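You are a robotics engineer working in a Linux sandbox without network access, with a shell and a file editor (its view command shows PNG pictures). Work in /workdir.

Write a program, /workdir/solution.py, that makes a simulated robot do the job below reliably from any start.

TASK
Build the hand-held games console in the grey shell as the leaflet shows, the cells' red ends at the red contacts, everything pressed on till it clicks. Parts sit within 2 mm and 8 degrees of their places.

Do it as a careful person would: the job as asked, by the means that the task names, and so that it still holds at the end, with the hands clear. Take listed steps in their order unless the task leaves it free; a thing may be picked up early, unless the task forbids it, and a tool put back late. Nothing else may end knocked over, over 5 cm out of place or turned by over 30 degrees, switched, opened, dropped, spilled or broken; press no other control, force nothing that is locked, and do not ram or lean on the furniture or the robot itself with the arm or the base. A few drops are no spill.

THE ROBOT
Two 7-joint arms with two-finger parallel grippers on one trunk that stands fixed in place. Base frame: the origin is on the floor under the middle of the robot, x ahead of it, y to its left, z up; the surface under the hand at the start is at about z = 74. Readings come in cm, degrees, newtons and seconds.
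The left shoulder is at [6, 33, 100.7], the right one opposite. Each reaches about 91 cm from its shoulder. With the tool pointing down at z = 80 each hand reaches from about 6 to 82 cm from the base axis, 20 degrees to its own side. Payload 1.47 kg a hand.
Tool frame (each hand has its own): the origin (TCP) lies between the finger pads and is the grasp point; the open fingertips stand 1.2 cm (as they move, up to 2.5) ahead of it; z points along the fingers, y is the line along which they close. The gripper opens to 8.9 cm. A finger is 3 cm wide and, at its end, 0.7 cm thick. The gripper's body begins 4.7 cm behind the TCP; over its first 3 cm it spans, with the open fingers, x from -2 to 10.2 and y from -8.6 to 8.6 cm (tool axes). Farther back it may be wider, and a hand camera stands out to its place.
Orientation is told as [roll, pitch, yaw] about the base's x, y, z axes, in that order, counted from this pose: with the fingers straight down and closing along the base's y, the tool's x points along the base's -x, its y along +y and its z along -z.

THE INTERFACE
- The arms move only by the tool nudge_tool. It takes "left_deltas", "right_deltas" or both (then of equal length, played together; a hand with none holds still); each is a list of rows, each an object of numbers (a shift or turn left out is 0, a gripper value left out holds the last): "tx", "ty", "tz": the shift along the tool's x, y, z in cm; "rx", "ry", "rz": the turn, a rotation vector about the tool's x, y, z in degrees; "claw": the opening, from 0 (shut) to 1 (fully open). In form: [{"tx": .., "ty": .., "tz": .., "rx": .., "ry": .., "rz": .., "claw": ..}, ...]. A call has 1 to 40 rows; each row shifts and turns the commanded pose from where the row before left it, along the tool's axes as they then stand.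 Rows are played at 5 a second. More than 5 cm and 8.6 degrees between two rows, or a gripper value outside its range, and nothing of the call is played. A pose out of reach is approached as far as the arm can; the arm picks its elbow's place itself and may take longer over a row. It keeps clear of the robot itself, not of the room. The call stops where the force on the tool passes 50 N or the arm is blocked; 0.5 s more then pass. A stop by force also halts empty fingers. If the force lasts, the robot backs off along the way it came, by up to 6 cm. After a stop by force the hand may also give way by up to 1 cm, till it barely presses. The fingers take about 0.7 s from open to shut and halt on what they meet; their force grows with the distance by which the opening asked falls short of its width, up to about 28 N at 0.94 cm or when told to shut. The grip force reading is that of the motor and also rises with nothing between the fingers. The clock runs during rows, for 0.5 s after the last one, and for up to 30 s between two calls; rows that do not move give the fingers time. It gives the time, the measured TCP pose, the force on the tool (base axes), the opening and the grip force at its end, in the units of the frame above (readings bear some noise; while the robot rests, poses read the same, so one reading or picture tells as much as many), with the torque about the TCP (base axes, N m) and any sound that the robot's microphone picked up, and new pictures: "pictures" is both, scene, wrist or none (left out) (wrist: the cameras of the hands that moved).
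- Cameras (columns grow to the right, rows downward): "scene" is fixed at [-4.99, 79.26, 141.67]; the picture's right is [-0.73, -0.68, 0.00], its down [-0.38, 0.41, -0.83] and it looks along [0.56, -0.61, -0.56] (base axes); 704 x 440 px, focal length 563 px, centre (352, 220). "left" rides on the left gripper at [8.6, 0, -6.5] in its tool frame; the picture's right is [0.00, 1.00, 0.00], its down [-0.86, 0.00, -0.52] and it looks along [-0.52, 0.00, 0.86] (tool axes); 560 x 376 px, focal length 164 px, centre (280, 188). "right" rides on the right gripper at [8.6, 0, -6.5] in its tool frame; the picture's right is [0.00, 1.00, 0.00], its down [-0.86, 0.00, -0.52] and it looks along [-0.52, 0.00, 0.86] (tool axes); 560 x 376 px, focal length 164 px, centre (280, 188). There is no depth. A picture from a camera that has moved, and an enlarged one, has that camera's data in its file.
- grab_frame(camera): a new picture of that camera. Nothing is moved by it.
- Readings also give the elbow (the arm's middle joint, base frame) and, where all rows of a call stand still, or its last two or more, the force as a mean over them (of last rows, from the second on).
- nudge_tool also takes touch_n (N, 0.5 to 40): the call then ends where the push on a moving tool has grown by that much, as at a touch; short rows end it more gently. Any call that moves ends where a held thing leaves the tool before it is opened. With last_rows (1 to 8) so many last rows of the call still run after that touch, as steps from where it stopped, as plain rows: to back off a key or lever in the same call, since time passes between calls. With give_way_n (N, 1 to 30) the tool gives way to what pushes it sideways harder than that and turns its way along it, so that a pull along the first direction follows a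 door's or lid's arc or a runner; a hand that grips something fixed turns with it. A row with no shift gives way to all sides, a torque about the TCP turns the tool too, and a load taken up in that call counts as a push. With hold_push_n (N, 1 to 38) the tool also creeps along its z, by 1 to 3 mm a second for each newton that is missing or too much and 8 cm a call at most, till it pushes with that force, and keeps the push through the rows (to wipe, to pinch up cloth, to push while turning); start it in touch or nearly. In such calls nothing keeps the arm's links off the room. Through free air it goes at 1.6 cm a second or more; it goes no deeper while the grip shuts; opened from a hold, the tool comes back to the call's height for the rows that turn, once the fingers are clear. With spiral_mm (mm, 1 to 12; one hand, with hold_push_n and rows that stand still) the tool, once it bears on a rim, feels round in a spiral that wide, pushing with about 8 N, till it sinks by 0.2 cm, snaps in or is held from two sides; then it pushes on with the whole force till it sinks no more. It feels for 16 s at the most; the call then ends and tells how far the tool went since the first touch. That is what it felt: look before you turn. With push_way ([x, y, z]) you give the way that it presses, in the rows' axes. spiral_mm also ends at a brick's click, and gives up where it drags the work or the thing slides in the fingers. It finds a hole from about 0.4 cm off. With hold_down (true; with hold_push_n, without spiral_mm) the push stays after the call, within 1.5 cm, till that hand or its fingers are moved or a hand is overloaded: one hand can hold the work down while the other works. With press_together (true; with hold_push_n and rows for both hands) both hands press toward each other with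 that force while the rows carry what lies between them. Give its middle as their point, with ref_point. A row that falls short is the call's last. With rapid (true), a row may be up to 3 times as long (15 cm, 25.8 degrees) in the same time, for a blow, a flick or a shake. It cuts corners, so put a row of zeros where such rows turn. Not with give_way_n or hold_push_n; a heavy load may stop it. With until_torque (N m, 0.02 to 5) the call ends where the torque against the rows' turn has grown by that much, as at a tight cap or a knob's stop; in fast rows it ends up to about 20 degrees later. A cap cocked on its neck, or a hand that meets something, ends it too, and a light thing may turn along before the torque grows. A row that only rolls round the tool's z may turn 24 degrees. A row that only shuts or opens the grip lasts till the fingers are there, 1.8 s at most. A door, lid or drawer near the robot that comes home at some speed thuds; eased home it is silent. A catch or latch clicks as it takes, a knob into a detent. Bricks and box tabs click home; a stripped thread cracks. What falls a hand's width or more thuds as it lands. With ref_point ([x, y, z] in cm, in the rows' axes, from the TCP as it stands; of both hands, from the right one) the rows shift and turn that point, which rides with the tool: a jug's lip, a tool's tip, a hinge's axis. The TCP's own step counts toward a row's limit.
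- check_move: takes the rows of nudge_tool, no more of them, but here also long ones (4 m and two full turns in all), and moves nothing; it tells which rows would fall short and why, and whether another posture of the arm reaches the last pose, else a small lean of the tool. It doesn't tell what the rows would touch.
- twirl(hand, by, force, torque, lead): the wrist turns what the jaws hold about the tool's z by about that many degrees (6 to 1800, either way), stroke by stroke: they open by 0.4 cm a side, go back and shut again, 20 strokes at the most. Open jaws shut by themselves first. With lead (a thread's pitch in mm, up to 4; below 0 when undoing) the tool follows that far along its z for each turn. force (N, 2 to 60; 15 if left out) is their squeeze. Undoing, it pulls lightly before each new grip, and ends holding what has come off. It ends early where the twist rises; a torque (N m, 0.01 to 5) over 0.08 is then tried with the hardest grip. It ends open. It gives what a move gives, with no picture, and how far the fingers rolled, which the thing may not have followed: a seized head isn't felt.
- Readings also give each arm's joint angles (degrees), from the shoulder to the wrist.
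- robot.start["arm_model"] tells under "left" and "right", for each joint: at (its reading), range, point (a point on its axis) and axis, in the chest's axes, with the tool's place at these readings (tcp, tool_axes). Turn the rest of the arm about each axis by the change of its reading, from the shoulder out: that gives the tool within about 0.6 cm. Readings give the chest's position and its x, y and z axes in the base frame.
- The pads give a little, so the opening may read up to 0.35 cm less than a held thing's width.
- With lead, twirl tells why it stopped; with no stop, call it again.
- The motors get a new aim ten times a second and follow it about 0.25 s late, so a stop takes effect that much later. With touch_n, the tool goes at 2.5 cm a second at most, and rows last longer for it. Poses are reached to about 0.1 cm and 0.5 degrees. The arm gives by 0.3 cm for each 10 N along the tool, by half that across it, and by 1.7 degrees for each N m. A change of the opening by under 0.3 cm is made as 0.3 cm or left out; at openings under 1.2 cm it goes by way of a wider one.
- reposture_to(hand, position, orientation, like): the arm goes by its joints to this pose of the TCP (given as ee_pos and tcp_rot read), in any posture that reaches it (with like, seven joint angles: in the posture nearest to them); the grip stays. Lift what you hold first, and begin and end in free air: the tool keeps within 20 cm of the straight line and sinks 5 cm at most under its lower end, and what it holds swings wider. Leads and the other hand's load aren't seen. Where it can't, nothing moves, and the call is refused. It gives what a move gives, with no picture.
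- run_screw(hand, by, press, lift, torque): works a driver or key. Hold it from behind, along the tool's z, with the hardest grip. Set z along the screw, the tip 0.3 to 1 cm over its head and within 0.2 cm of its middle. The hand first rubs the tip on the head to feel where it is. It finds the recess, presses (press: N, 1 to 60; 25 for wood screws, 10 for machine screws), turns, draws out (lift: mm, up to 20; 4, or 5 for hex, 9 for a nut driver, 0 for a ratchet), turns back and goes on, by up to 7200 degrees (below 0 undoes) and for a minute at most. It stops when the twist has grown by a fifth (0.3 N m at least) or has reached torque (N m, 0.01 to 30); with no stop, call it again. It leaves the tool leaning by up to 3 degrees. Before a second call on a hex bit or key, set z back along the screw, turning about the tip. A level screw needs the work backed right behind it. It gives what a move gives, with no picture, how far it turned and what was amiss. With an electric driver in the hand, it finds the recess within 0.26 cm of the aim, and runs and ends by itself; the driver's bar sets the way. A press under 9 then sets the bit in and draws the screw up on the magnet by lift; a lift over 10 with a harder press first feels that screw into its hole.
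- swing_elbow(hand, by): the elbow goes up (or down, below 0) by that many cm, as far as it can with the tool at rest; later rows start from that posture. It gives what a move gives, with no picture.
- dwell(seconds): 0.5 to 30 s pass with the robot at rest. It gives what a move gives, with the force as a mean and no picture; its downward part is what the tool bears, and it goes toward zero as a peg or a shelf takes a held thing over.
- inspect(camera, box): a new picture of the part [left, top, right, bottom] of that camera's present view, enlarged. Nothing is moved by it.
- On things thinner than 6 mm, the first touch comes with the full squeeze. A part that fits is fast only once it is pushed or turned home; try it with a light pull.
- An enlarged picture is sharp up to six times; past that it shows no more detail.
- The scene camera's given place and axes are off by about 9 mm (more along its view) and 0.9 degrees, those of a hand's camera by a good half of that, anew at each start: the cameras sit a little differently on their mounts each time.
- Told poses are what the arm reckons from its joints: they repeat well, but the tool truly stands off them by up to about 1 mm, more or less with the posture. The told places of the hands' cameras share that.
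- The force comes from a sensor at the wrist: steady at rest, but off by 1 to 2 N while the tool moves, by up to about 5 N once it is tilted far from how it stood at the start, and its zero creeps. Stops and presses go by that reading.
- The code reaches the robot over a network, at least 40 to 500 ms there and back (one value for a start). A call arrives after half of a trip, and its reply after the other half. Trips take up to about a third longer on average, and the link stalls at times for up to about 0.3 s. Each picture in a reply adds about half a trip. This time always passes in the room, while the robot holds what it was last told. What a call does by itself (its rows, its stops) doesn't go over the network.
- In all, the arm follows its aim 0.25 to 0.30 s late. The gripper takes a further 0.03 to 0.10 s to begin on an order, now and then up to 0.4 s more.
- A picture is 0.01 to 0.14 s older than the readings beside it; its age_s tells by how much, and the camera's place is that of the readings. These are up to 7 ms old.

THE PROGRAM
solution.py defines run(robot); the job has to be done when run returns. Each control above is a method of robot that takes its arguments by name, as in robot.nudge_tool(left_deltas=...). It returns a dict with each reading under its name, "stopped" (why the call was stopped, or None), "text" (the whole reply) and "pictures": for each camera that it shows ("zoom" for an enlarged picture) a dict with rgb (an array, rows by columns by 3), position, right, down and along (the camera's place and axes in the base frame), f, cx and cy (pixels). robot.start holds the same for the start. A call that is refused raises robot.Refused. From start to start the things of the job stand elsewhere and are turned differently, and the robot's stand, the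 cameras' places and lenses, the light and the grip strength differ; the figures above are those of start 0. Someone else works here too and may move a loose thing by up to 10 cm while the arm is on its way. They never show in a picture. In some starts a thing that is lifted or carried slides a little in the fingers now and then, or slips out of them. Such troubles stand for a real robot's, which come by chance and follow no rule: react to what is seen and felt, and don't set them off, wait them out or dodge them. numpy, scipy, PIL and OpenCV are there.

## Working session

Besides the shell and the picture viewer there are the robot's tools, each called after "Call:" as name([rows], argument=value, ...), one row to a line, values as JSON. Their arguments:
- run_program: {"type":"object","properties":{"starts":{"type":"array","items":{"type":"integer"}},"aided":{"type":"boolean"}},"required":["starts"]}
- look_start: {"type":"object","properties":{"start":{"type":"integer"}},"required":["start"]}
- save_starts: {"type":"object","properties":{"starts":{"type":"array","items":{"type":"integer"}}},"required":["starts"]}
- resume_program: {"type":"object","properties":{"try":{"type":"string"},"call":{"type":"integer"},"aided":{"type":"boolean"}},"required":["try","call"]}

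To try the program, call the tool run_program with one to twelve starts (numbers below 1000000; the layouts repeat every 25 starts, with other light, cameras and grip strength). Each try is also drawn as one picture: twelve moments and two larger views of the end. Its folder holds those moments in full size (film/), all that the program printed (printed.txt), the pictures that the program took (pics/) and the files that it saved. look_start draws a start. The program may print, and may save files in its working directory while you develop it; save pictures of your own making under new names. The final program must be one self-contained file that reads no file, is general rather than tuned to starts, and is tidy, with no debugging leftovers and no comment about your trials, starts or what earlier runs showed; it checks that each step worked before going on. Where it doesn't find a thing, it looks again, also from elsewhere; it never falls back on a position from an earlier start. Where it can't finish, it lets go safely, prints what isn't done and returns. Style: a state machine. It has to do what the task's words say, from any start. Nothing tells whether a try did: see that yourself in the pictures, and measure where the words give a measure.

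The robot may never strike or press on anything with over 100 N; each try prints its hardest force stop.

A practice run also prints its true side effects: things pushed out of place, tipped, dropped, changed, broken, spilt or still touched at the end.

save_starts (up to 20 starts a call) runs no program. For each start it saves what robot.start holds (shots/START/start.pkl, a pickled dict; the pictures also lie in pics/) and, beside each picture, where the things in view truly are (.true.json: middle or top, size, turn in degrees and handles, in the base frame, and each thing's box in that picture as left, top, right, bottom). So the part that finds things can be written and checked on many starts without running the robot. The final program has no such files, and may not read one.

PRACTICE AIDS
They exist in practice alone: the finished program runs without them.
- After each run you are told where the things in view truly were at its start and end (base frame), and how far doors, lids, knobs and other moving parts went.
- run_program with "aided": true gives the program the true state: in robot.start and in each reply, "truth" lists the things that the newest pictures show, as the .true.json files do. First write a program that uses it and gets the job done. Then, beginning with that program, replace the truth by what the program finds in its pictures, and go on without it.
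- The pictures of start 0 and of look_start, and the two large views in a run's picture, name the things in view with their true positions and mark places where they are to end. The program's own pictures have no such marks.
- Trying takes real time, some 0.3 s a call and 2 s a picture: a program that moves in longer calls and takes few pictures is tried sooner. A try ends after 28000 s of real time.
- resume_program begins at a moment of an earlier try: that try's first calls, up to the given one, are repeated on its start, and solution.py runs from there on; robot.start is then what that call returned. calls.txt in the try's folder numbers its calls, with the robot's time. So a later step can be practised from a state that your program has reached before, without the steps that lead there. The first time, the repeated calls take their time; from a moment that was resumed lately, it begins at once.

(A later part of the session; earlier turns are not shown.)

```bash
cd /workdir && cat src/60_bench.py src/65_plan.py
```

```text
# ---------------------------------------------------------------- what stands where

def solids(p):
    """A prism itself or, if it is hollow, its floor and four walls."""
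    if not p.wall:
        return [p]
    half = p.wall / 2
    return [p._replace(z1=0.3), *(p._replace(x=p.x + side * (p.hx - half), hx=half, r=half) for side in (1, -1)),
            *(p._replace(y=p.y + side * (p.hy - half), hy=half, r=half) for side in (1, -1))]


class Thing:
    """One part. It rests in a stance on a base (its place and turn); once it is built in, fixed is that base in the shell's axes.

    A lost part has to be looked for; its base, if any, is where it was last known to be.
    """

    def __init__(self, name):
        self.name, self.kind = name, KINDS[name]
        self.mounting = "lying" if name == "cell" else "upright"
        self.stances = ["upright", "lying"] if name in ("yellow", "red") else [self.mounting]
        self.stance, self.base, self.fixed, self.lost = self.mounting, None, None, True

    @property
    def rest(self):
        return self.kind.stances[self.stance]

    def blocks(self, base=None):
        """Upright blocks that hold it: middle, x axis, half sizes, corner radius and top."""
        base, prisms = self.base if base is None else base, self.kind.body.prisms
        if self.stance != "upright" or base[2, 2] < 0.999:
            level = frame(base[:3, 3]) @ spin("z", heading(base[:3, 0]))
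            points, base = carry(inv(level) @ base @ self.rest, self.kind.hull), level
            low, high = points.min(0), points.max(0)
            prisms = [Prism(*(low + high)[:2] / 2, *(high - low)[:2] / 2, 0, 0, high[2])]
        p = np.array([solid[:7] for prism in prisms for solid in solids(prism)])
        tops = carry(base, p[:, [0, 1, 6]])
        return np.c_[tops[:, :2], np.tile(base[:2, 0] / norm(base[:2, 0]), (len(p), 1)), p[:, 2:5], tops[:, 2]]

    def footprint(self):
        """Points all over its underside, in the axes of its base."""
        high = carry(self.rest, self.kind.hull).max(0)
        x, y = np.meshgrid(*[np.linspace(-h, h, int(2 * h) + 2) for h in high[:2]])
        return np.c_[x.ravel(), y.ravel(), np.zeros(x.size)]


def distances(points, blocks):
    """How far each point is from the nearest of the blocks."""
    if not len(blocks):
        return np.full(len(points), 99.0)
    dx, dy = points[:, :1] - blocks[:, 0], points[:, 1:2] - blocks[:, 1]
    u = np.abs(dx * blocks[:, 2] + dy * blocks[:, 3]) - blocks[:, 4] + blocks[:, 6]
    v = np.abs(dy * blocks[:, 2] - dx * blocks[:, 3]) - blocks[:, 5] + blocks[:, 6]
    beside = np.hypot(u.clip(0), v.clip(0)) + np.maximum(u, v).clip(None, 0) - blocks[:, 6]
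    return np.maximum(beside, 2 * (points[:, 2:] - blocks[:, 7])).min(1)


class Bench:
    """The table, its parts, and a relief of all else that stands on or round it."""

    def __init__(self, level):
        self.level = level
        self.things = [Thing(name) for name in ["shell"] + [step.kind for step in STEPS] + ["rest"]]
        self.shell = self.things[0]
        self.grid = Grid((15, -62), (110, 80), 0.25, level)
        self.relief, self.inland = np.zeros(self.grid.shape), np.zeros(self.grid.shape)
        self.dbg = []  # DEV
        self.refuted = []       # places where a close picture didn't show the part that was expected

    def named(self, name):
        return next(thing for thing in self.things if thing.name == name)

    def loose(self):
        return [thing for thing in self.things if thing.fixed is None and thing is not self.shell]

    def built(self):
        return [thing for thing in self.things if thing.fixed is not None or thing is self.shell]

    def place_shell(self, base):
        self.shell.base = base
        for thing in self.things:
            if thing.fixed is not None:
                thing.base = base @ thing.fixed

    def looks(self, thing):
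        """The kind as which a thing shows; for the shell, that takes in all that is built into it."""
        if thing is not self.shell:
            return thing.kind
        prisms, colours = list(thing.kind.body.prisms), ["dark"]
        for part in self.built()[1:]:
            colours += [colour for names, _ in part.kind.paint for colour in names if colour != "table"]
            if part.stance == "upright":
                x, y, z = part.fixed[:3, 3]
                prisms += [p._replace(x=p.x + x, y=p.y + y, z0=p.z0 + z, z1=p.z1 + z) for p in part.kind.body.prisms]
        return Kind(prisms, {" ".join(colours): prisms})

    def bed(self, base):
        """How far above the table a cell lies at this place."""
        rest = self.named("rest")
        return rest.kind.height if rest.base is not None and distances(base[None, :3, 3] - (0, 0, 1), rest.blocks())[0] < 0 else 0.0

    def perched(self, thing):
        """Whether a loose part lies aslant or on top of something."""
        return thing.base[2, 3] > self.level + 0.5 or thing.base[2, 2] < 0.999

    def blocks(self, *skip):
        """The blocks of all things but these; without the shell, what is built into it is left out too."""
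        skip = [*skip, *(self.built() if self.shell in skip else [])]
        return np.vstack([np.zeros((0, 8))] + [t.blocks() for t in self.things if t.base is not None and t not in skip])

    def fence(self, held):
        """Blocks round what stands high and isn't held: the shell with all that is built into it, and perched parts."""
        if self.shell.base is None or held is self.shell:
            return np.zeros((0, 8))
        base, top = self.shell.base, max(thing.blocks()[:, 7].max() for thing in self.built())
        return np.vstack([np.r_[base[:2, 3], base[:2, 0], self.shell.kind.hull.max(0)[:2], 1, top],
                          *(thing.blocks() for thing in self.loose() if thing is not held and not thing.lost and self.perched(thing))])

    def holds(self, thing, base):
        """Whether the table, as far as it has been charted, reaches under a part at this place, or under all of the shell."""
        if thing is self.shell:
            return not self.inland.any() or self.inland[self.grid.cell(carry(base, thing.footprint()))].min() > 0
        row, column = self.grid.cell(base[:3, 3])
        return not self.inland[row].any() or self.inland[row, :column + 1].any()

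    def trust(self, sighting):
        """A sighting's score, lessened for each time that its place has been refuted."""
        return sighting.score * 0.9 ** sum(norm(sighting.base[:3, 3] - place) < 1.5 for place in self.refuted)

    def find(self, views, things):
        """Gives each of the things its best sighting on the table where no other thing stands, large ones first."""
        kinds = {thing: self.looks(thing) for thing in things}
        looks = dict.fromkeys((kinds[thing], stance) for thing in things for stance in thing.stances)
        seen = sorted((s for view in views for s in sightings(view, looks, self.level) if self.trust(s) > 0.62), key=self.trust, reverse=True)
        waiting = sorted(things, key=lambda t: (t.name == "rest", -t.kind.radius))
        while waiting:
            thing = waiting.pop(0)
            blocks = self.blocks(thing, *waiting, *[t for t in self.things if t.lost or {t.name, thing.name} == {"cell", "rest"}])
            sighting = next((s for s in seen if s.kind is kinds[thing] and self.holds(thing, s.base)
                             and distances(s.base[None, :3, 3], blocks)[0] > 0.3), None)
            thing.lost = sighting is None
            if sighting:
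                thing.stance, thing.base = sighting.stance, sighting.base
            if sighting and thing is self.shell:
                self.place_shell(sighting.base)

    def crowded(self, thing):
        """Whether a part lies so close to others that it may rest on them."""
        return distances(carry(thing.base, thing.footprint()), self.blocks(thing)).min() < 0.3

    def find_perched(self, views, thing, place, seat):
        """Looks for a fallen part on its seat, at that height on this place, and at any slant and height round the place."""
        kind, level, mounted = thing.kind, self.levelled(place), thing.kind.stances[thing.mounting]
        twins = [carry(t.base @ t.rest, kind.hull).mean(0) for t in self.things if t.kind is kind and not t.lost and t is not thing]
        blocks = np.vstack([t.blocks() for t in self.built()])
        seated = [raised(base, 0.1) @ mounted for base in (seat, frame(seat[:3, 3], level[:3, :3]))]
        others = [raised(level, seat[2, 3] - self.level + height) @ mounted for height in (0.1, 0.7)]
        others += [base @ kind.stances[stance] for stance in thing.stances for middle in middles(views, kind, stance, level[:3, 3])
                   for base in perchings(views, kind, stance, middle)]
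        rated = [(odds, trace_aloft(views, kind, pose)) for odds, poses in ((1.2, seated), (1, others)) for pose in poses]
        for _, s in sorted(rated, key=lambda pair: -pair[0] * self.trust(pair[1])):
            points = carry(s.base @ kind.stances[s.stance], kind.hull)
            self.dbg.append((_, s, distances(points, blocks).min()))  # DEV
            solid = points[:, 2].min() > self.level - 0.5 and distances(points, blocks).min() > -0.7
            if s.edge > 0.55 and self.trust(s) > 0.3 and solid and all(norm(points.mean(0) - twin) > 1.2 for twin in twins):
                flat = s.base[2, 3] < self.level + 0.4 and s.base[2, 2] > 0.996
                thing.stance, thing.base, thing.lost = s.stance, self.levelled(s.base) if flat else s.base, False
                return

    def levelled(self, base):
        return shift(*base[:2, 3], self.level) @ spin("z", heading(base[:3, 0]))

    def chart(self, views):
        """Whatever is neither table nor part counts as rising from its near edge, as the leaflet does."""
        table = np.any([ndimage.binary_opening(self.grid.colours(view) == TABLE, iterations=3) for view in views], 0)
        for thing in self.things:
            if thing.base is not None:
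                table |= grown(self.grid.draw(thing.kind, thing.base @ thing.rest, thing.base[:3, 3] + (0, 0, 99)), 2)
        free = ~ndimage.binary_opening(~table, iterations=3)
        self.inland = ndimage.distance_transform_edt(np.pad(free, 1))[1:-1, 1:-1] * self.grid.pitch
        x = self.grid.place(*np.indices(self.grid.shape))[..., 0]
        solid = ~free & ((free.cumsum(1) > 20) | ~free.any(1, keepdims=True))
        start = np.where(solid, x, 999).min(1)
        start = ndimage.grey_erosion(start, structure=-0.3 * self.grid.pitch * np.abs(np.arange(-24, 25)))
        self.relief = ndimage.maximum_filter(np.where(solid, np.clip(1.8 * (x - start[:, None]), 3, 28), 0), 7)

    def clears(self, points):
        """Whether the points are above the table and all that is not a part."""
        return (points[:, 2] > self.level + self.relief[self.grid.cell(points)]).all()


# ---------------------------------------------------------------- choosing grips and places

# hold is the tool's pose in the axes of the part's base; goal is where that base is to go. Without a grip, the part is dragged.
Plan = namedtuple("Plan", "cost hand grip hold gap goal")


def fingertips(gap):
    a = np.radians([0, 30, 60, 90])
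    x, back = np.r_[0, 0.4, 0.8, 1.2 + 0.4 * np.sin(a), 1.6], np.r_[0, 0, 0, 0.4 - 0.4 * np.cos(a), 1.5]
    side = [(u, gap / 2 + v, tip_reach(gap) - w) for u, w in zip(x, back) for v in (0, 0.36, 0.72)]
    side += [(u, gap / 2 + 1.4, tip_reach(gap) - w) for u, w in ((0, 0.85), (0.4, 0.9), (0.8, 1.3), (0.8, 2.8))]
    return np.vstack([np.array(side) * (u, v, 1) for u, v in CORNERS])


def gripper_points(gap):
    """Points on the outside of the fingers, their links, the camera and the gripper's body."""
    tip = tip_reach(gap)
    links = [(2 * u, v * (gap / 2 + out), tip - back) for u, v in CORNERS for out, back in ((1.5, 3.5), (2.4, 4.6), (4.2, 7))]
    camera = [(x, y, z) for x, z in ((4, -4.7), (7, -4.7), (10.3, -4.7), (10.3, -9)) for y in (-4, 0, 4)]
    body = [(r * math.cos(a), r * math.sin(a), z) for r, z in ((4.5, -7.7), (5.5, -13), (5.5, -19)) for a in np.arange(8) * math.pi / 4]
    return np.vstack([fingertips(gap), links, camera, body])


def holding(grip, turn, pitch=0, roll=0, along=0):
    """The tool's pose for this grip, in the axes of the part's base. Leaning fingers grip with their low corners."""
    pose = spin("y", pitch) @ spin("x", roll) @ DOWN @ shift(z=-tip_reach(grip.width))
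    tips = carry(pose, np.vstack([fingertips(grip.width), fingertips(grip.width + 1)]))
    corner = np.average(tips[:, 0], weights=np.exp(-2 * tips[:, 2]))
    height = (grip.floor if pitch or roll else grip.tip) - tips[:, 2].min()
    return shift(grip.x, grip.y, height) @ spin("z", turn) @ shift(along - corner) @ pose


def shifting_grips(thing):
    return SHIFTING_GRIPS.get((thing.name, thing.stance), [GRIPS[thing.name]])


def cheapest(plans):
    return min((plan for plan in plans if plan and plan.cost < math.inf), key=lambda plan: plan.cost, default=None)


class Planner:
    """Weighs hands, grips and places. Tool poses that have failed in the present step count against a plan."""

    def __init__(self, bench, hands):
        self.bench, self.hands, self.failed = bench, hands, []

    def strain(self, hand, pose, bend=42):
        """How awkward a pose is for the arm; infinite where it is out of reach, out of the arm's lane or near a wall.

        Elbow and wrist have to stay bent: the lower bend is, the straighter they may be.
        """
        y = pose[1, 3] if hand.side == "left" else 10 - pose[1, 3]
        if y < -10 or pose[0, 3] < 20 or norm(pose[:3, 3] - WRIST * pose[:3, 2] - hand.chain.shoulder) > 73:
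            return math.inf
        joints = hand.chain.solve(pose)
        if joints is None or joints[3] < bend or abs(joints[4]) > 80 or joints[5] < bend - 30 or abs(joints[6]) > 160:
            return math.inf
        points = hand.chain.forward(joints)[1]
        if points[3, 1] < -35 or points[4, 1] < -38 or not self.bench.clears(points[4] + 7 * np.vstack([np.eye(3), -np.eye(3)])):
            return math.inf
        return (max(0, abs(joints[6]) - 130) / 30 + max(0, 65 - joints[3]) / 25 + max(0, 25 - joints[5]) / 15
                + max(0, abs(joints[4]) - 40) / 40 + max(0, 10 - y) / 40)

    def cost(self, hand, pose, gap, blocks, room=0.25, bend=42):
        """What speaks against bringing the tool straight down to this pose."""
        points = carry(pose, gripper_points(gap))
        free = distances(points, blocks).min()
        if free < room or not self.bench.clears(points):
            return math.inf
        failures = sum(other is hand and norm(at[:3, 3] - pose[:3, 3]) < 2 and angle_between(at, pose) < 12 for other, at in self.failed)
        return self.strain(hand, pose, bend) + self.strain(hand, shift(z=5) @ pose, bend - 8) / 4 + 0.3 / (free + 0.1) + 3 * failures

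    def pick(self, thing, base, hand, grip, hold, bend=42):
        """The cheapest way of taking the part with this hold, among openings of the fingers."""
        blocks = self.bench.blocks(thing, *[t for t in self.bench.things if t.name == "rest" and thing.name == "cell"])
        for extra, gap in ((0, grip.width + 1.5), (1, grip.width + 0.8)):
            cost = self.cost(hand, base @ hold, gap, blocks, bend=bend)
            if cost < math.inf:
                return Plan(cost + extra, hand, grip, hold, gap, None)
        return Plan(math.inf, hand, grip, hold, None, None)

    def seatings(self, thing, seat):
        """For each hand and turn of the grip, the cheapest of the part's like turns on its seat."""
        grip, costs, table = GRIPS[thing.name], {}, {}
        blocks = np.vstack([self.bench.blocks(thing, self.bench.shell), *(part.blocks() for part in self.bench.built()[1:])])
        for hand, turn in itertools.product(self.hands, grip.turns):
            options = []
            for like in range(0, 360, 360 if thing.name == "cell" else thing.kind.turn or 15):
                key = hand, (turn + like) % 360
                if key not in costs:
                    costs[key] = self.cost(hand, seat @ holding(grip, key[1]), grip.width + 0.6, blocks, 0.0, 50)
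                options.append((costs[key], like))
            cost, like = min(options)
            if cost < math.inf:
                table[hand, turn] = cost, seat @ spin("z", like)
        return table

    def direct(self, thing, base, seatings):
        """The best plan that takes the part from this base straight to its seat, if there is one."""
        grip, plans = GRIPS[thing.name], []
        for (hand, turn), (cost, goal) in seatings.items():
            plan = self.pick(thing, base, hand, grip, holding(grip, turn))
            swing = abs(hand.chain.split(base @ plan.hold)[1] - hand.chain.split(goal @ plan.hold)[1])
            plans.append(plan._replace(cost=plan.cost + cost + swing / 400, goal=goal))
        return cheapest(plans)

    def picks(self, thing):
        """Ways of taking the part only to set it down again, the more upright ones first."""
        leans = sorted(itertools.product((0, 10, -10, 20, -20, 28, -28, 35, -35, 41, 47), (0, 6, -6)), key=lambda l: abs(l[0]) + 3 * abs(l[1]))
        plans, limit, own = [], math.inf, thing.blocks(np.eye(4))
        grips = list(enumerate(shifting_grips(thing)))
        if self.bench.perched(thing) and thing.stance == "lying":
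            grips += [(6, grip._replace(tip=grip.tip + 0.7, floor=grip.floor + 0.6)) for _, grip in grips]
        for pitch, roll in leans:
            effort = (abs(pitch) + 3 * abs(roll)) / 15
            if effort > limit:
                break
            for rank, grip in grips:
                slide = grip.slide if pitch else max(grip.slide, 0.9)
                for hand, turn, along in itertools.product(self.hands, grip.turns if abs(roll) <= grip.roll else (), {0, slide, -slide}):
                    plan = self.pick(thing, thing.base, hand, grip, holding(grip, turn, pitch, roll, along), 34 if pitch > 30 else 42)
                    if plan.cost < math.inf and distances(carry(plan.hold, fingertips(plan.gap)), own).min() > 0.08:
                        plans.append(plan._replace(cost=plan.cost + effort + 0.5 * bool(along) + 0.5 * rank))
                        limit = min(limit, plans[-1].cost)
        return sorted(plans, key=lambda p: p.cost)

    def spots(self, thing, near):
        """Free places on the table for the part, the handiest first."""
        x, y = np.meshgrid(np.arange(28, 70, 2.0), np.arange(-26, 50, 2.0))
        points = np.c_[x.ravel(), y.ravel(), np.full(x.size, self.bench.level)]
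        room = np.minimum(distances(points, self.bench.blocks(thing)), self.bench.inland[self.bench.grid.cell(points)] - 3) - thing.kind.radius
        cost = norm(points[:, :2] - near, axis=1) / 8 + np.maximum(0, 4 - room) + np.maximum(0, 40 - points[:, 0]) / 4
        return [frame(points[k]) for k in np.argsort(cost) if room[k] > 1]

    def landings(self, thing, plan, near):
        """The plan with goals on free places, the handiest first."""
        blocks = self.bench.blocks(thing)
        for spot in self.spots(thing, near)[:12]:
            goals = [spot @ spin("z", turn) for turn in range(0, 360, 30)]
            costs = [self.cost(plan.hand, goal @ plan.hold, plan.gap, blocks, 0.8) for goal in goals]
            yield from (plan._replace(goal=goals[k]) for k in np.argsort(costs)[:5] if costs[k] < math.inf)

    def staging(self, thing, seatings):
        """A plan that brings the part to a place from which it can go on, if there is one."""
        for pick in self.picks(thing)[:6]:
            shared = not any(hand is pick.hand for hand, _ in seatings)
            for plan in self.landings(thing, pick, (52, 5 if shared else 28 if pick.hand.side == "left" else -16)):
                if self.direct(thing, plan.goal, seatings) if thing.stance == thing.mounting else self.tipping(thing, plan.goal):
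                    return plan
        return None

    def tipping(self, thing, base):
        """A plan that tips a round part from its head onto its side, or from its side onto its foot, if there is one."""
        grip, blocks = shifting_grips(thing)[0], self.bench.blocks(thing)
        hold, tipped = holding(grip, 180, -14, along=-1.07), spin("y", -74)
        lowest = min(carry(tipped @ hold, fingertips(grip.width))[:, 2].min(), carry(tipped @ thing.rest, thing.kind.hull)[:, 2].min())
        for plan in sorted((self.pick(thing, base, hand, grip, hold) for hand in self.hands), key=lambda p: p.cost):
            if plan.cost == math.inf:
                break
            for spot in self.spots(thing, (48, 20 if plan.hand.side == "left" else -12))[:25]:
                goals = [spot @ spin("z", turn) @ shift(z=0.02 - lowest) @ tipped for turn in range(0, 360, 20)]
                costs = [self.cost(plan.hand, goal @ hold, plan.gap, blocks, 1.0) for goal in goals]
                if min(costs) < 2:
                    return plan._replace(goal=goals[np.argmin(costs)])
        return None

    def dragging(self, thing):
        """A plan that puts the shut fingertips on a far part and draws it nearer across the table, if there is one."""
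        bench, centre, own, plans = self.bench, thing.base[:3, 3], thing.blocks(), []
        spots = [thing.footprint().max(0) * (u, v, 0) for u, v in itertools.product((0, 0.6, -0.6), repeat=2)]
        hands = [hand for hand in self.hands if norm((centre - hand.chain.shoulder)[:2]) > 66 and not bench.perched(thing)]
        for hand, aside, length in itertools.product(hands, (0, 20, -20, 40, -40), (12, 6)):
            way = spin("z", hand.chain.bearing(centre) + aside)
            pull = shift(*-length * way[:3, 0])
            swept = np.vstack([carry(thing.base, thing.footprint()) + t * pull[:3, 3] for t in np.linspace(0.2, 1, 10)])
            room = min(distances(swept, bench.blocks(thing)).min(), bench.inland[bench.grid.cell(swept)].min())
            for spot, pitch in itertools.product(spots if room > 0.5 else (), (20, 35, 42, 48)):
                start, end = (frame(carry(thing.base, spot)) @ way @ holding(Grip((), 0, 0, 0, 0, 0), 180, p) for p in (pitch, min(pitch, 30)))
                height = next(h for h in np.arange(0, 4, 0.1) if distances(carry(raised(start, h), fingertips(0)), own).min() > 0)
                start, end = raised(start, height), raised(pull @ end, height)
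                cost = self.cost(hand, start, 0, bench.blocks(thing), 0.3, 34) + self.strain(hand, end) + 1 / room
                cost += 3 + abs(aside) / 30 + 9 / length + pitch / 40 + 3 * norm(spot) / thing.kind.radius + height + 9 * (height < 0.1)
                plans.append(Plan(cost, hand, None, inv(thing.base) @ start, 0, end @ inv(start) @ thing.base))
        return cheapest(plans)

    def shell_plan(self):
        """A plan that sets the shell down where both hands can work on all of it."""
        bench, shell = self.bench, self.bench.shell
        cells = bench.grid.place(*np.indices(bench.grid.shape))[::2, ::2]
        room = np.array([distances(row, bench.blocks(shell)) for row in cells]).repeat(2, 0).repeat(2, 1)
        room = np.minimum(room[:bench.grid.shape[0], :bench.grid.shape[1]], bench.inland)
        x, y = np.meshgrid(np.arange(28, 66, 1.0), np.arange(-6, 17, 1.0))
        spots, options = np.c_[x.ravel(), y.ravel(), np.full(x.size, bench.level)], []
        for turn in range(0, 360, 10):
            points = spots[:, None] + carry(spin("z", turn), shell.footprint())
            free = room[bench.grid.cell(points)].min(1)
            cost = 5 / free.clip(0.01, 4) + np.maximum((42 - spots[:, 0]) / 4, (spots[:, 0] - 46) / 15).clip(0) + np.abs(spots[:, 1] - 4) / 12
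            for hand, end in itertools.product(self.hands, (-9, 0, 9)):
                seat = spots + carry(spin("z", turn), [end, 0, 0])
                away = seat - hand.chain.shoulder
                roll = (turn - np.degrees(np.arctan2(away[:, 1], away[:, 0]))) % 90
                cost += 0.2 * (np.minimum(roll, 90 - roll) < 22) + 2 * (norm(away[:, :2], axis=1) > 68) + (np.abs(seat[:, 1] - 5) > 13)
            options += [(cost[k], frame(spots[k]) @ spin("z", turn)) for k in np.argsort(cost)[:8] if free[k] > 1]
        picks, blocks = self.picks(shell)[:4], bench.blocks(shell)
        plans = [plan._replace(goal=goal, cost=cost + plan.cost / 2 + self.cost(plan.hand, goal @ plan.hold, plan.gap, blocks) / 2
                               + angle_between(goal, shell.base) / 600)
                 for cost, goal in sorted(options, key=lambda o: o[0])[:30] for plan in picks]
        return cheapest(plans)

    def lookout(self, hands, spot, side):
        """One of these hands and a pose from which its camera sees all round the spot, a little from one side."""
        for hand, (back, lean), aside in itertools.product(hands, ((7, 10), (12, 20), (18, 32)), (0, 40, -40)):
            axes = shift(*spot[:2], self.bench.level) @ spin("z", hand.chain.bearing(spot) + aside)
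            pose = axes @ shift(-back, side, 15) @ spin("y", -lean) @ spin("z", 180) @ DOWN
            if self.cost(hand, pose, FULL_GAP, self.bench.blocks()) < math.inf:
                return hand, pose
        return None, None
```

```bash
cd /workdir && sed -n 1,270p src/70_job.py
```

```text
# ---------------------------------------------------------------- the job

TABLE_LEVEL, HOVER, PATIENCE = 74.0, 4.0, 70
PRESSES = (14, 24, 34)
CAUGHT = 0.26           # a part that stops higher than this above its seat hasn't found its way in
SAG = 0.05              # a held part hangs a little low, so it shows this much too near the camera
PROBES = [np.eye(4)] + [shift(0.15 * math.cos(a), 0.15 * math.sin(a)) for a in np.radians([0, 120, 240, 60, 300, 180])]
PARKS = {"left": (42, 48), "right": (44, -32)}
LANES = {"left": (8, 38), "right": (-20,)}
STATIONS = ((42, 0), (53, 10), (66, 26))


def station(x, y, lean=0):
    return shift(x, y, TABLE_LEVEL + 23 - lean / 10) @ spin("y", -lean) @ spin("z", 180) @ DOWN


class Job:
    """The state machine. Each state is a method that returns the next state."""

    def __init__(self, robot):
        self.hands = [Hand(robot, "right"), Hand(robot, "left")]
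        self.bench = Bench(TABLE_LEVEL)
        self.planner = Planner(self.bench, self.hands)
        self.steps, self.shell_set = list(STEPS), False
        self.thing, self.plan, self.hand = None, None, self.hands[0]
        self.like = None        # which of its like turns the part takes on its seat; None while it is only being moved
        self.effort = self.surveys = self.misses = self.regrips = self.presses = self.revisions = 0
        self.made_room = False
        self.note = robot.note  # DEV

    def run(self):
        state = self.survey
        while state:
            self.effort += 1
            try:
                state = state() if self.effort < PATIENCE else self.give_up()
            except Dropped:
                self.note("DROPPED", self.thing.name)  # DEV
                state = self.release if self.hand.clicked else self.note_fall
            except Mishap:
                self.note("MISHAP", sys.exc_info()[1])  # DEV
                state = self.release if self.hand.clicked else self.recover

    def progress(self):
        self.effort = self.surveys = self.regrips = self.presses = 0
        self.made_room = False
        self.planner.failed.clear()
        self.bench.refuted.clear()

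    # ------------------------------------------------------------ moving

    def go(self, hand, goal, gap=None):
        """Takes the hand up, across and down to a pose, low if it holds a part, and round the leaflet if need be."""
        bench, load = self.bench, hand.load
        points, blocks, floor = gripper_points(max(hand.gap, gap or 0)), bench.fence(load and load.thing), 6.0
        if load:
            points, floor = np.vstack([points, carry(load.base @ load.thing.rest, load.thing.kind.hull)]), 3.0

        def lifted(pose, height):
            return hand.chain.within_reach(raised(pose, max(0, TABLE_LEVEL + height - carry(pose, points)[:, 2].min())))

        def clear(pose, room=0.3):
            at = carry(pose, points)
            return at[:, 2].min() > TABLE_LEVEL + floor and distances(at, blocks).min() > room and bench.clears(at)

        def routes():
            for inward, height in itertools.product(((), (0,), (1,), (0, 1)), floor + np.array([0.9, 2.5, 4, 7])):
                ends = [lifted(hand.pose, height), lifted(goal, height)]
                nearer = [hand.chain.join(np.r_[min(T[0, 3], 55), T[1:3, 3]], np.zeros(3), hand.chain.split(T)[1]) for T in ends]
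                yield [ends[0], *(lifted(nearer[k], height) for k in inward), ends[1]]

        if not hand.near(goal, 2.5, 12):
            route = next((stops for stops in routes() if all(clear(pose, 1.2) for a, b in zip(stops, stops[1:]) for pose in hand.line(a, b, 2, 20))),
                         [lifted(hand.pose, 14), lifted(goal, 14)])
            if not hand.near(route[0], 0.3, 1):
                hand.move(route[0], 1.2)
            for stop in route[1:]:
                hand.swing(stop, clear)
        if not hand.near(goal, 0.3, 1.5):
            hand.move(goal, 1.0, gap)
        elif gap is not None and abs(gap - hand.gap) > 0.2:
            hand.grip(gap)
        if not hand.near(goal, 0.6, 3):  # DEV
            self.note("NOT AT GOAL", goal[:3, 3], hand.pose[:3, 3])  # DEV

    def park(self, hand):
        if norm(hand.pose[:3, 3] - station(*PARKS[hand.side])[:3, 3]) > 2:
            self.go(hand, station(*PARKS[hand.side]))

    def use(self, hand):
        """Makes this the working hand and takes the other out of its way."""
        self.park(next(other for other in self.hands if other is not hand))
        self.hand = hand
        return hand

    def let_go(self, gap, rise=3.0):
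        self.hand.load = None
        self.hand.grip(gap)
        self.hand.move(self.hand.chain.within_reach(raised(self.hand.pose, rise)), 0.75)

    # ------------------------------------------------------------ seeing

    def relocate(self):
        """Finds the part to be taken again in a close picture; tells whether it is there.

        The more often close pictures have overturned how it was thought to lie, the more that thought counts.
        """
        thing, kind = self.thing, self.bench.looks(self.thing)
        view = self.hand.look(carry(thing.base @ thing.rest, kind.hull), 1.6)
        if self.bench.perched(thing):
            found = fit([view], kind.body, thing.base @ thing.rest, thing.base, (0.3, 0.3, 0, 0, 0, 3), (0.5, 0.5, 0.1, 2, 2, 4))
            thing.base = found.pose @ inv(thing.rest)
            self.note("relocate perched", thing.name, round(found.score, 2))  # DEV
            return found.score > 0.48
        starts = [(thing.stance, thing.base), (thing.stance, thing.base @ spin("z", 180))][:1 + (kind.period(thing.stance) == 360)]
        starts += [(stance, base) for stance in thing.stances for base in placings(view, kind, stance, thing.base[:3, 3], 1.5)]
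        if thing.name == "cell":
            starts = [(stance, raised(base, TABLE_LEVEL + self.bench.bed(base) - base[2, 3])) for stance, base in starts]
        options = [trace(view, kind, *start) for start in starts]
        found = max(options, key=lambda s: s.score * s.edge ** 0.5 * (1 + 0.1 * self.revisions * (s is options[0])))
        self.note("relocate", thing.name, [(s.stance[0], round(s.score, 2), round(s.edge, 2)) for s in options], show(inv(thing.base) @ found.base))  # DEV
        if found.score < 0.55 or found.edge < 0.42:
            return False
        turn, period = heading((inv(thing.base) @ found.base)[:3, 0]), kind.period(found.stance)
        thing.stance, thing.base = found.stance, found.base @ spin("z", -period * round(turn / period) if period else -turn)
        return True

    def measure_hold(self, view):
        """Measures where the part sits between the fingers; tells how far it has slid, 1 being the most that is harmless."""
        hand, thing = self.hand, self.thing
        pivot, square = hand.pose @ shift(z=tip_reach(hand.gap) - 0.6), bool(thing.kind.period(thing.stance))
        found = fit([view], thing.kind.body, hand.carried(), pivot, (0.5, 0.15, 0, 0, 3, 1.5 * square), (0.5, 0.1, 0.01, 0, 0.5, 1.5 * square))
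        slid = inv(pivot) @ found.pose @ inv(hand.carried()) @ pivot
        self.note("held", thing.name, round(found.score, 2), found.count, show(slid))  # DEV
        hand.load = hand.load._replace(base=inv(hand.pose) @ found.pose @ inv(thing.rest))
        return max(abs(slid[0, 3]) / 0.2, abs(slid[0, 2]) / 0.04, (0.65 - found.score) / 0.21)

    def measure_shell(self, view, span, blinds):
        """Measures the assembly round the present seat; tells whether it shows where it is expected."""
        bench, body = self.bench, self.bench.looks(self.bench.shell).body
        for reach in (span, 1.5):
            found = fit([view], body, bench.shell.base, self.seat(), (reach, reach, 0, 0, 0, 5 * reach), (1, 1, 0, 0, 0, 5), blinds)
            self.note("shell", round(found.score, 2), found.count, show(inv(self.seat()) @ found.pose @ inv(bench.shell.base) @ self.seat()))  # DEV
            if found.score > 0.36:
                bench.place_shell(found.pose)
                return True
        return False

    def seat(self):
        return self.bench.named(self.steps[0].parent).base @ self.steps[0].seat

    def over_seat(self, thing):
        """Whether a loose part lies so squarely on the present seat that it only needs pressing."""
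        off, period = inv(self.seat()) @ thing.base, thing.kind.period(thing.stance)
        shifted, turned = (0.9, 18) if thing.name == "cell" else (0.3, 6)
        askew = period and (heading(off[:3, 0]) + turned) % period > 2 * turned
        return thing.stance == thing.mounting and norm(off[:2, 3]) < shifted and off[2, 2] > math.cos(math.radians(turned + 4)) and not askew

    def on_pins(self, found):
        off = inv(self.seat()) @ found.pose
        return found.score > 0.33 and norm(off[:2, 3]) < 0.2 and abs(heading(off[:3, 0])) < 2

    def round_seat(self):
        """Points that a picture of the present seat should hold."""
        half = max(4.0, self.thing.kind.radius + 1.5)
        return carry(self.seat(), np.vstack([np.c_[half * CORNERS, np.zeros(4)], carry(self.thing.rest, self.thing.kind.hull)]))

    def seated_tool(self):
        """The tool's pose once the held part is on its seat."""
        return self.seat() @ self.like @ inv(self.hand.load.base) @ shift(x=SAG)

    def height(self):
        """How far the held part is above its seat."""
        return self.hand.pose[2, 3] - self.seated_tool()[2, 3]

    # ------------------------------------------------------------ states: finding things

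    def sweep(self, hand, back, aside):
        """Pictures of this hand's share of the table. On the way, its camera is calibrated."""
        views, fingers = [], []
        for lane, y in enumerate(LANES[self.use(hand).side]):
            for x, lean in STATIONS[::-1 if lane else 1]:
                self.go(hand, station(x - back, y + aside, lean), FULL_GAP)
                if not hand.calibrated and not lane:
                    fingers.append(hand.snap((125, 140, 435, 348)))
                if hand.table is None:
                    hand.table = table_hue(hand.snap((116, 0, 444, 220)))
                views.append(hand.snap((95, 0, 465, 248)))
        if fingers:
            hand.calibrate(fingers)
        for view in views:
            view.pose = view.told @ hand.correction
        return views

    def survey(self):
        """Looks over the whole table, each time from other places."""
        bench, offset = self.bench, ((0, 0), (4, 6), (2, -5))[self.surveys % 3]
        self.surveys += 1
        views = [view for hand in self.hands for view in self.sweep(hand, *offset)]
        bench.find(views, [bench.shell] * bench.shell.lost + bench.loose())
        bench.chart(views)
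        for t in bench.things: self.note(t.name, t.stance, t.lost, None if t.base is None else show(t.base))  # DEV
        missing = any(thing.lost for thing in bench.things if thing.name != "rest") or not all(hand.calibrated for hand in self.hands)
        return self.survey if missing and self.surveys < 2 else self.choose

    def search(self):
        """Looks for a lost thing round where it was and then round the shell, on the table and on top of other things."""
        bench, thing = self.bench, self.thing
        for place in [t.base for t in dict.fromkeys((thing, bench.shell)) if t.base is not None]:
            views = []
            for side in (-5, 5):
                hand, pose = self.planner.lookout(sorted(self.hands, key=lambda h: h is not self.hand), place[:3, 3], side)
                if hand:
                    self.go(self.use(hand), pose, FULL_GAP)
                    views.append(hand.look(carry(frame(place[:3, 3]), np.c_[13 * CORNERS, np.zeros(4)])))
            bench.find(views, [thing])
            self.note("search level", thing.name, thing.lost, thing.stance, None if thing.base is None else show(thing.base))  # DEV
            if len(views) == 2 and thing is not bench.shell and (thing.lost or bench.crowded(thing)):
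                bench.find_perched(views, thing, place, self.seat())
            self.note("search", thing.name, thing.lost, thing.stance, None if thing.base is None else show(thing.base))  # DEV
            if not thing.lost:
                return self.choose
        return self.survey if self.surveys < 2 + self.made_room else self.make_room

    def note_fall(self):
        """The held part has slipped out: it is lost somewhere below the hand, in any stance."""
        hand, thing = self.hand, self.thing
        thing.base = self.bench.levelled(hand.pose @ hand.load.base)
        thing.lost, thing.stances, hand.load = True, list(thing.kind.stances), None
        return self.choose

    # ------------------------------------------------------------ states: taking and moving things

    def choose(self):
        """Decides what is done next, with which hand and which grip."""
        bench, planner = self.bench, self.planner
        if not self.steps:
            return self.finish
        self.thing, self.like, self.misses = bench.shell, None, 0
        for hand in self.hands:
            hand.clicked = False
        if bench.shell.lost:
            return self.search
        if not self.shell_set:
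            self.plan = planner.shell_plan()
            self.note("===== shell", self.plan and self.plan.hand.side)  # DEV
            if self.plan:
                return self.approach
            self.shell_set = True
        parts, options = [thing for thing in bench.loose() if thing.name == self.steps[0].kind], []
        for self.thing in parts:
            if self.thing.lost and (self.thing.base is not None or all(part.lost for part in parts)):
                return self.search
        for thing in (part for part in parts if not part.lost):
            seatings = planner.seatings(thing, self.seat())
            plan = planner.direct(thing, thing.base, seatings) if thing.stance == thing.mounting and not bench.perched(thing) else None
            options.append((-1 if bench.perched(thing) else plan.cost if plan else math.inf, thing, plan, seatings))
        _, thing, plan, seatings = min(options, key=lambda option: option[0])
        self.thing = thing
        if not seatings:
            return self.make_room
        if self.steps[0].clicks and self.over_seat(thing) and self.presses < 2:
            (hand, turn), (cost, goal) = min(seatings.items(), key=lambda item: item[1][0])
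            self.plan = Plan(cost, hand, GRIPS[thing.name], holding(GRIPS[thing.name], turn), 0, goal)
            return self.press_loose
        if plan:
            self.like = inv(self.seat()) @ plan.goal
        elif thing.stance != thing.mounting:
```

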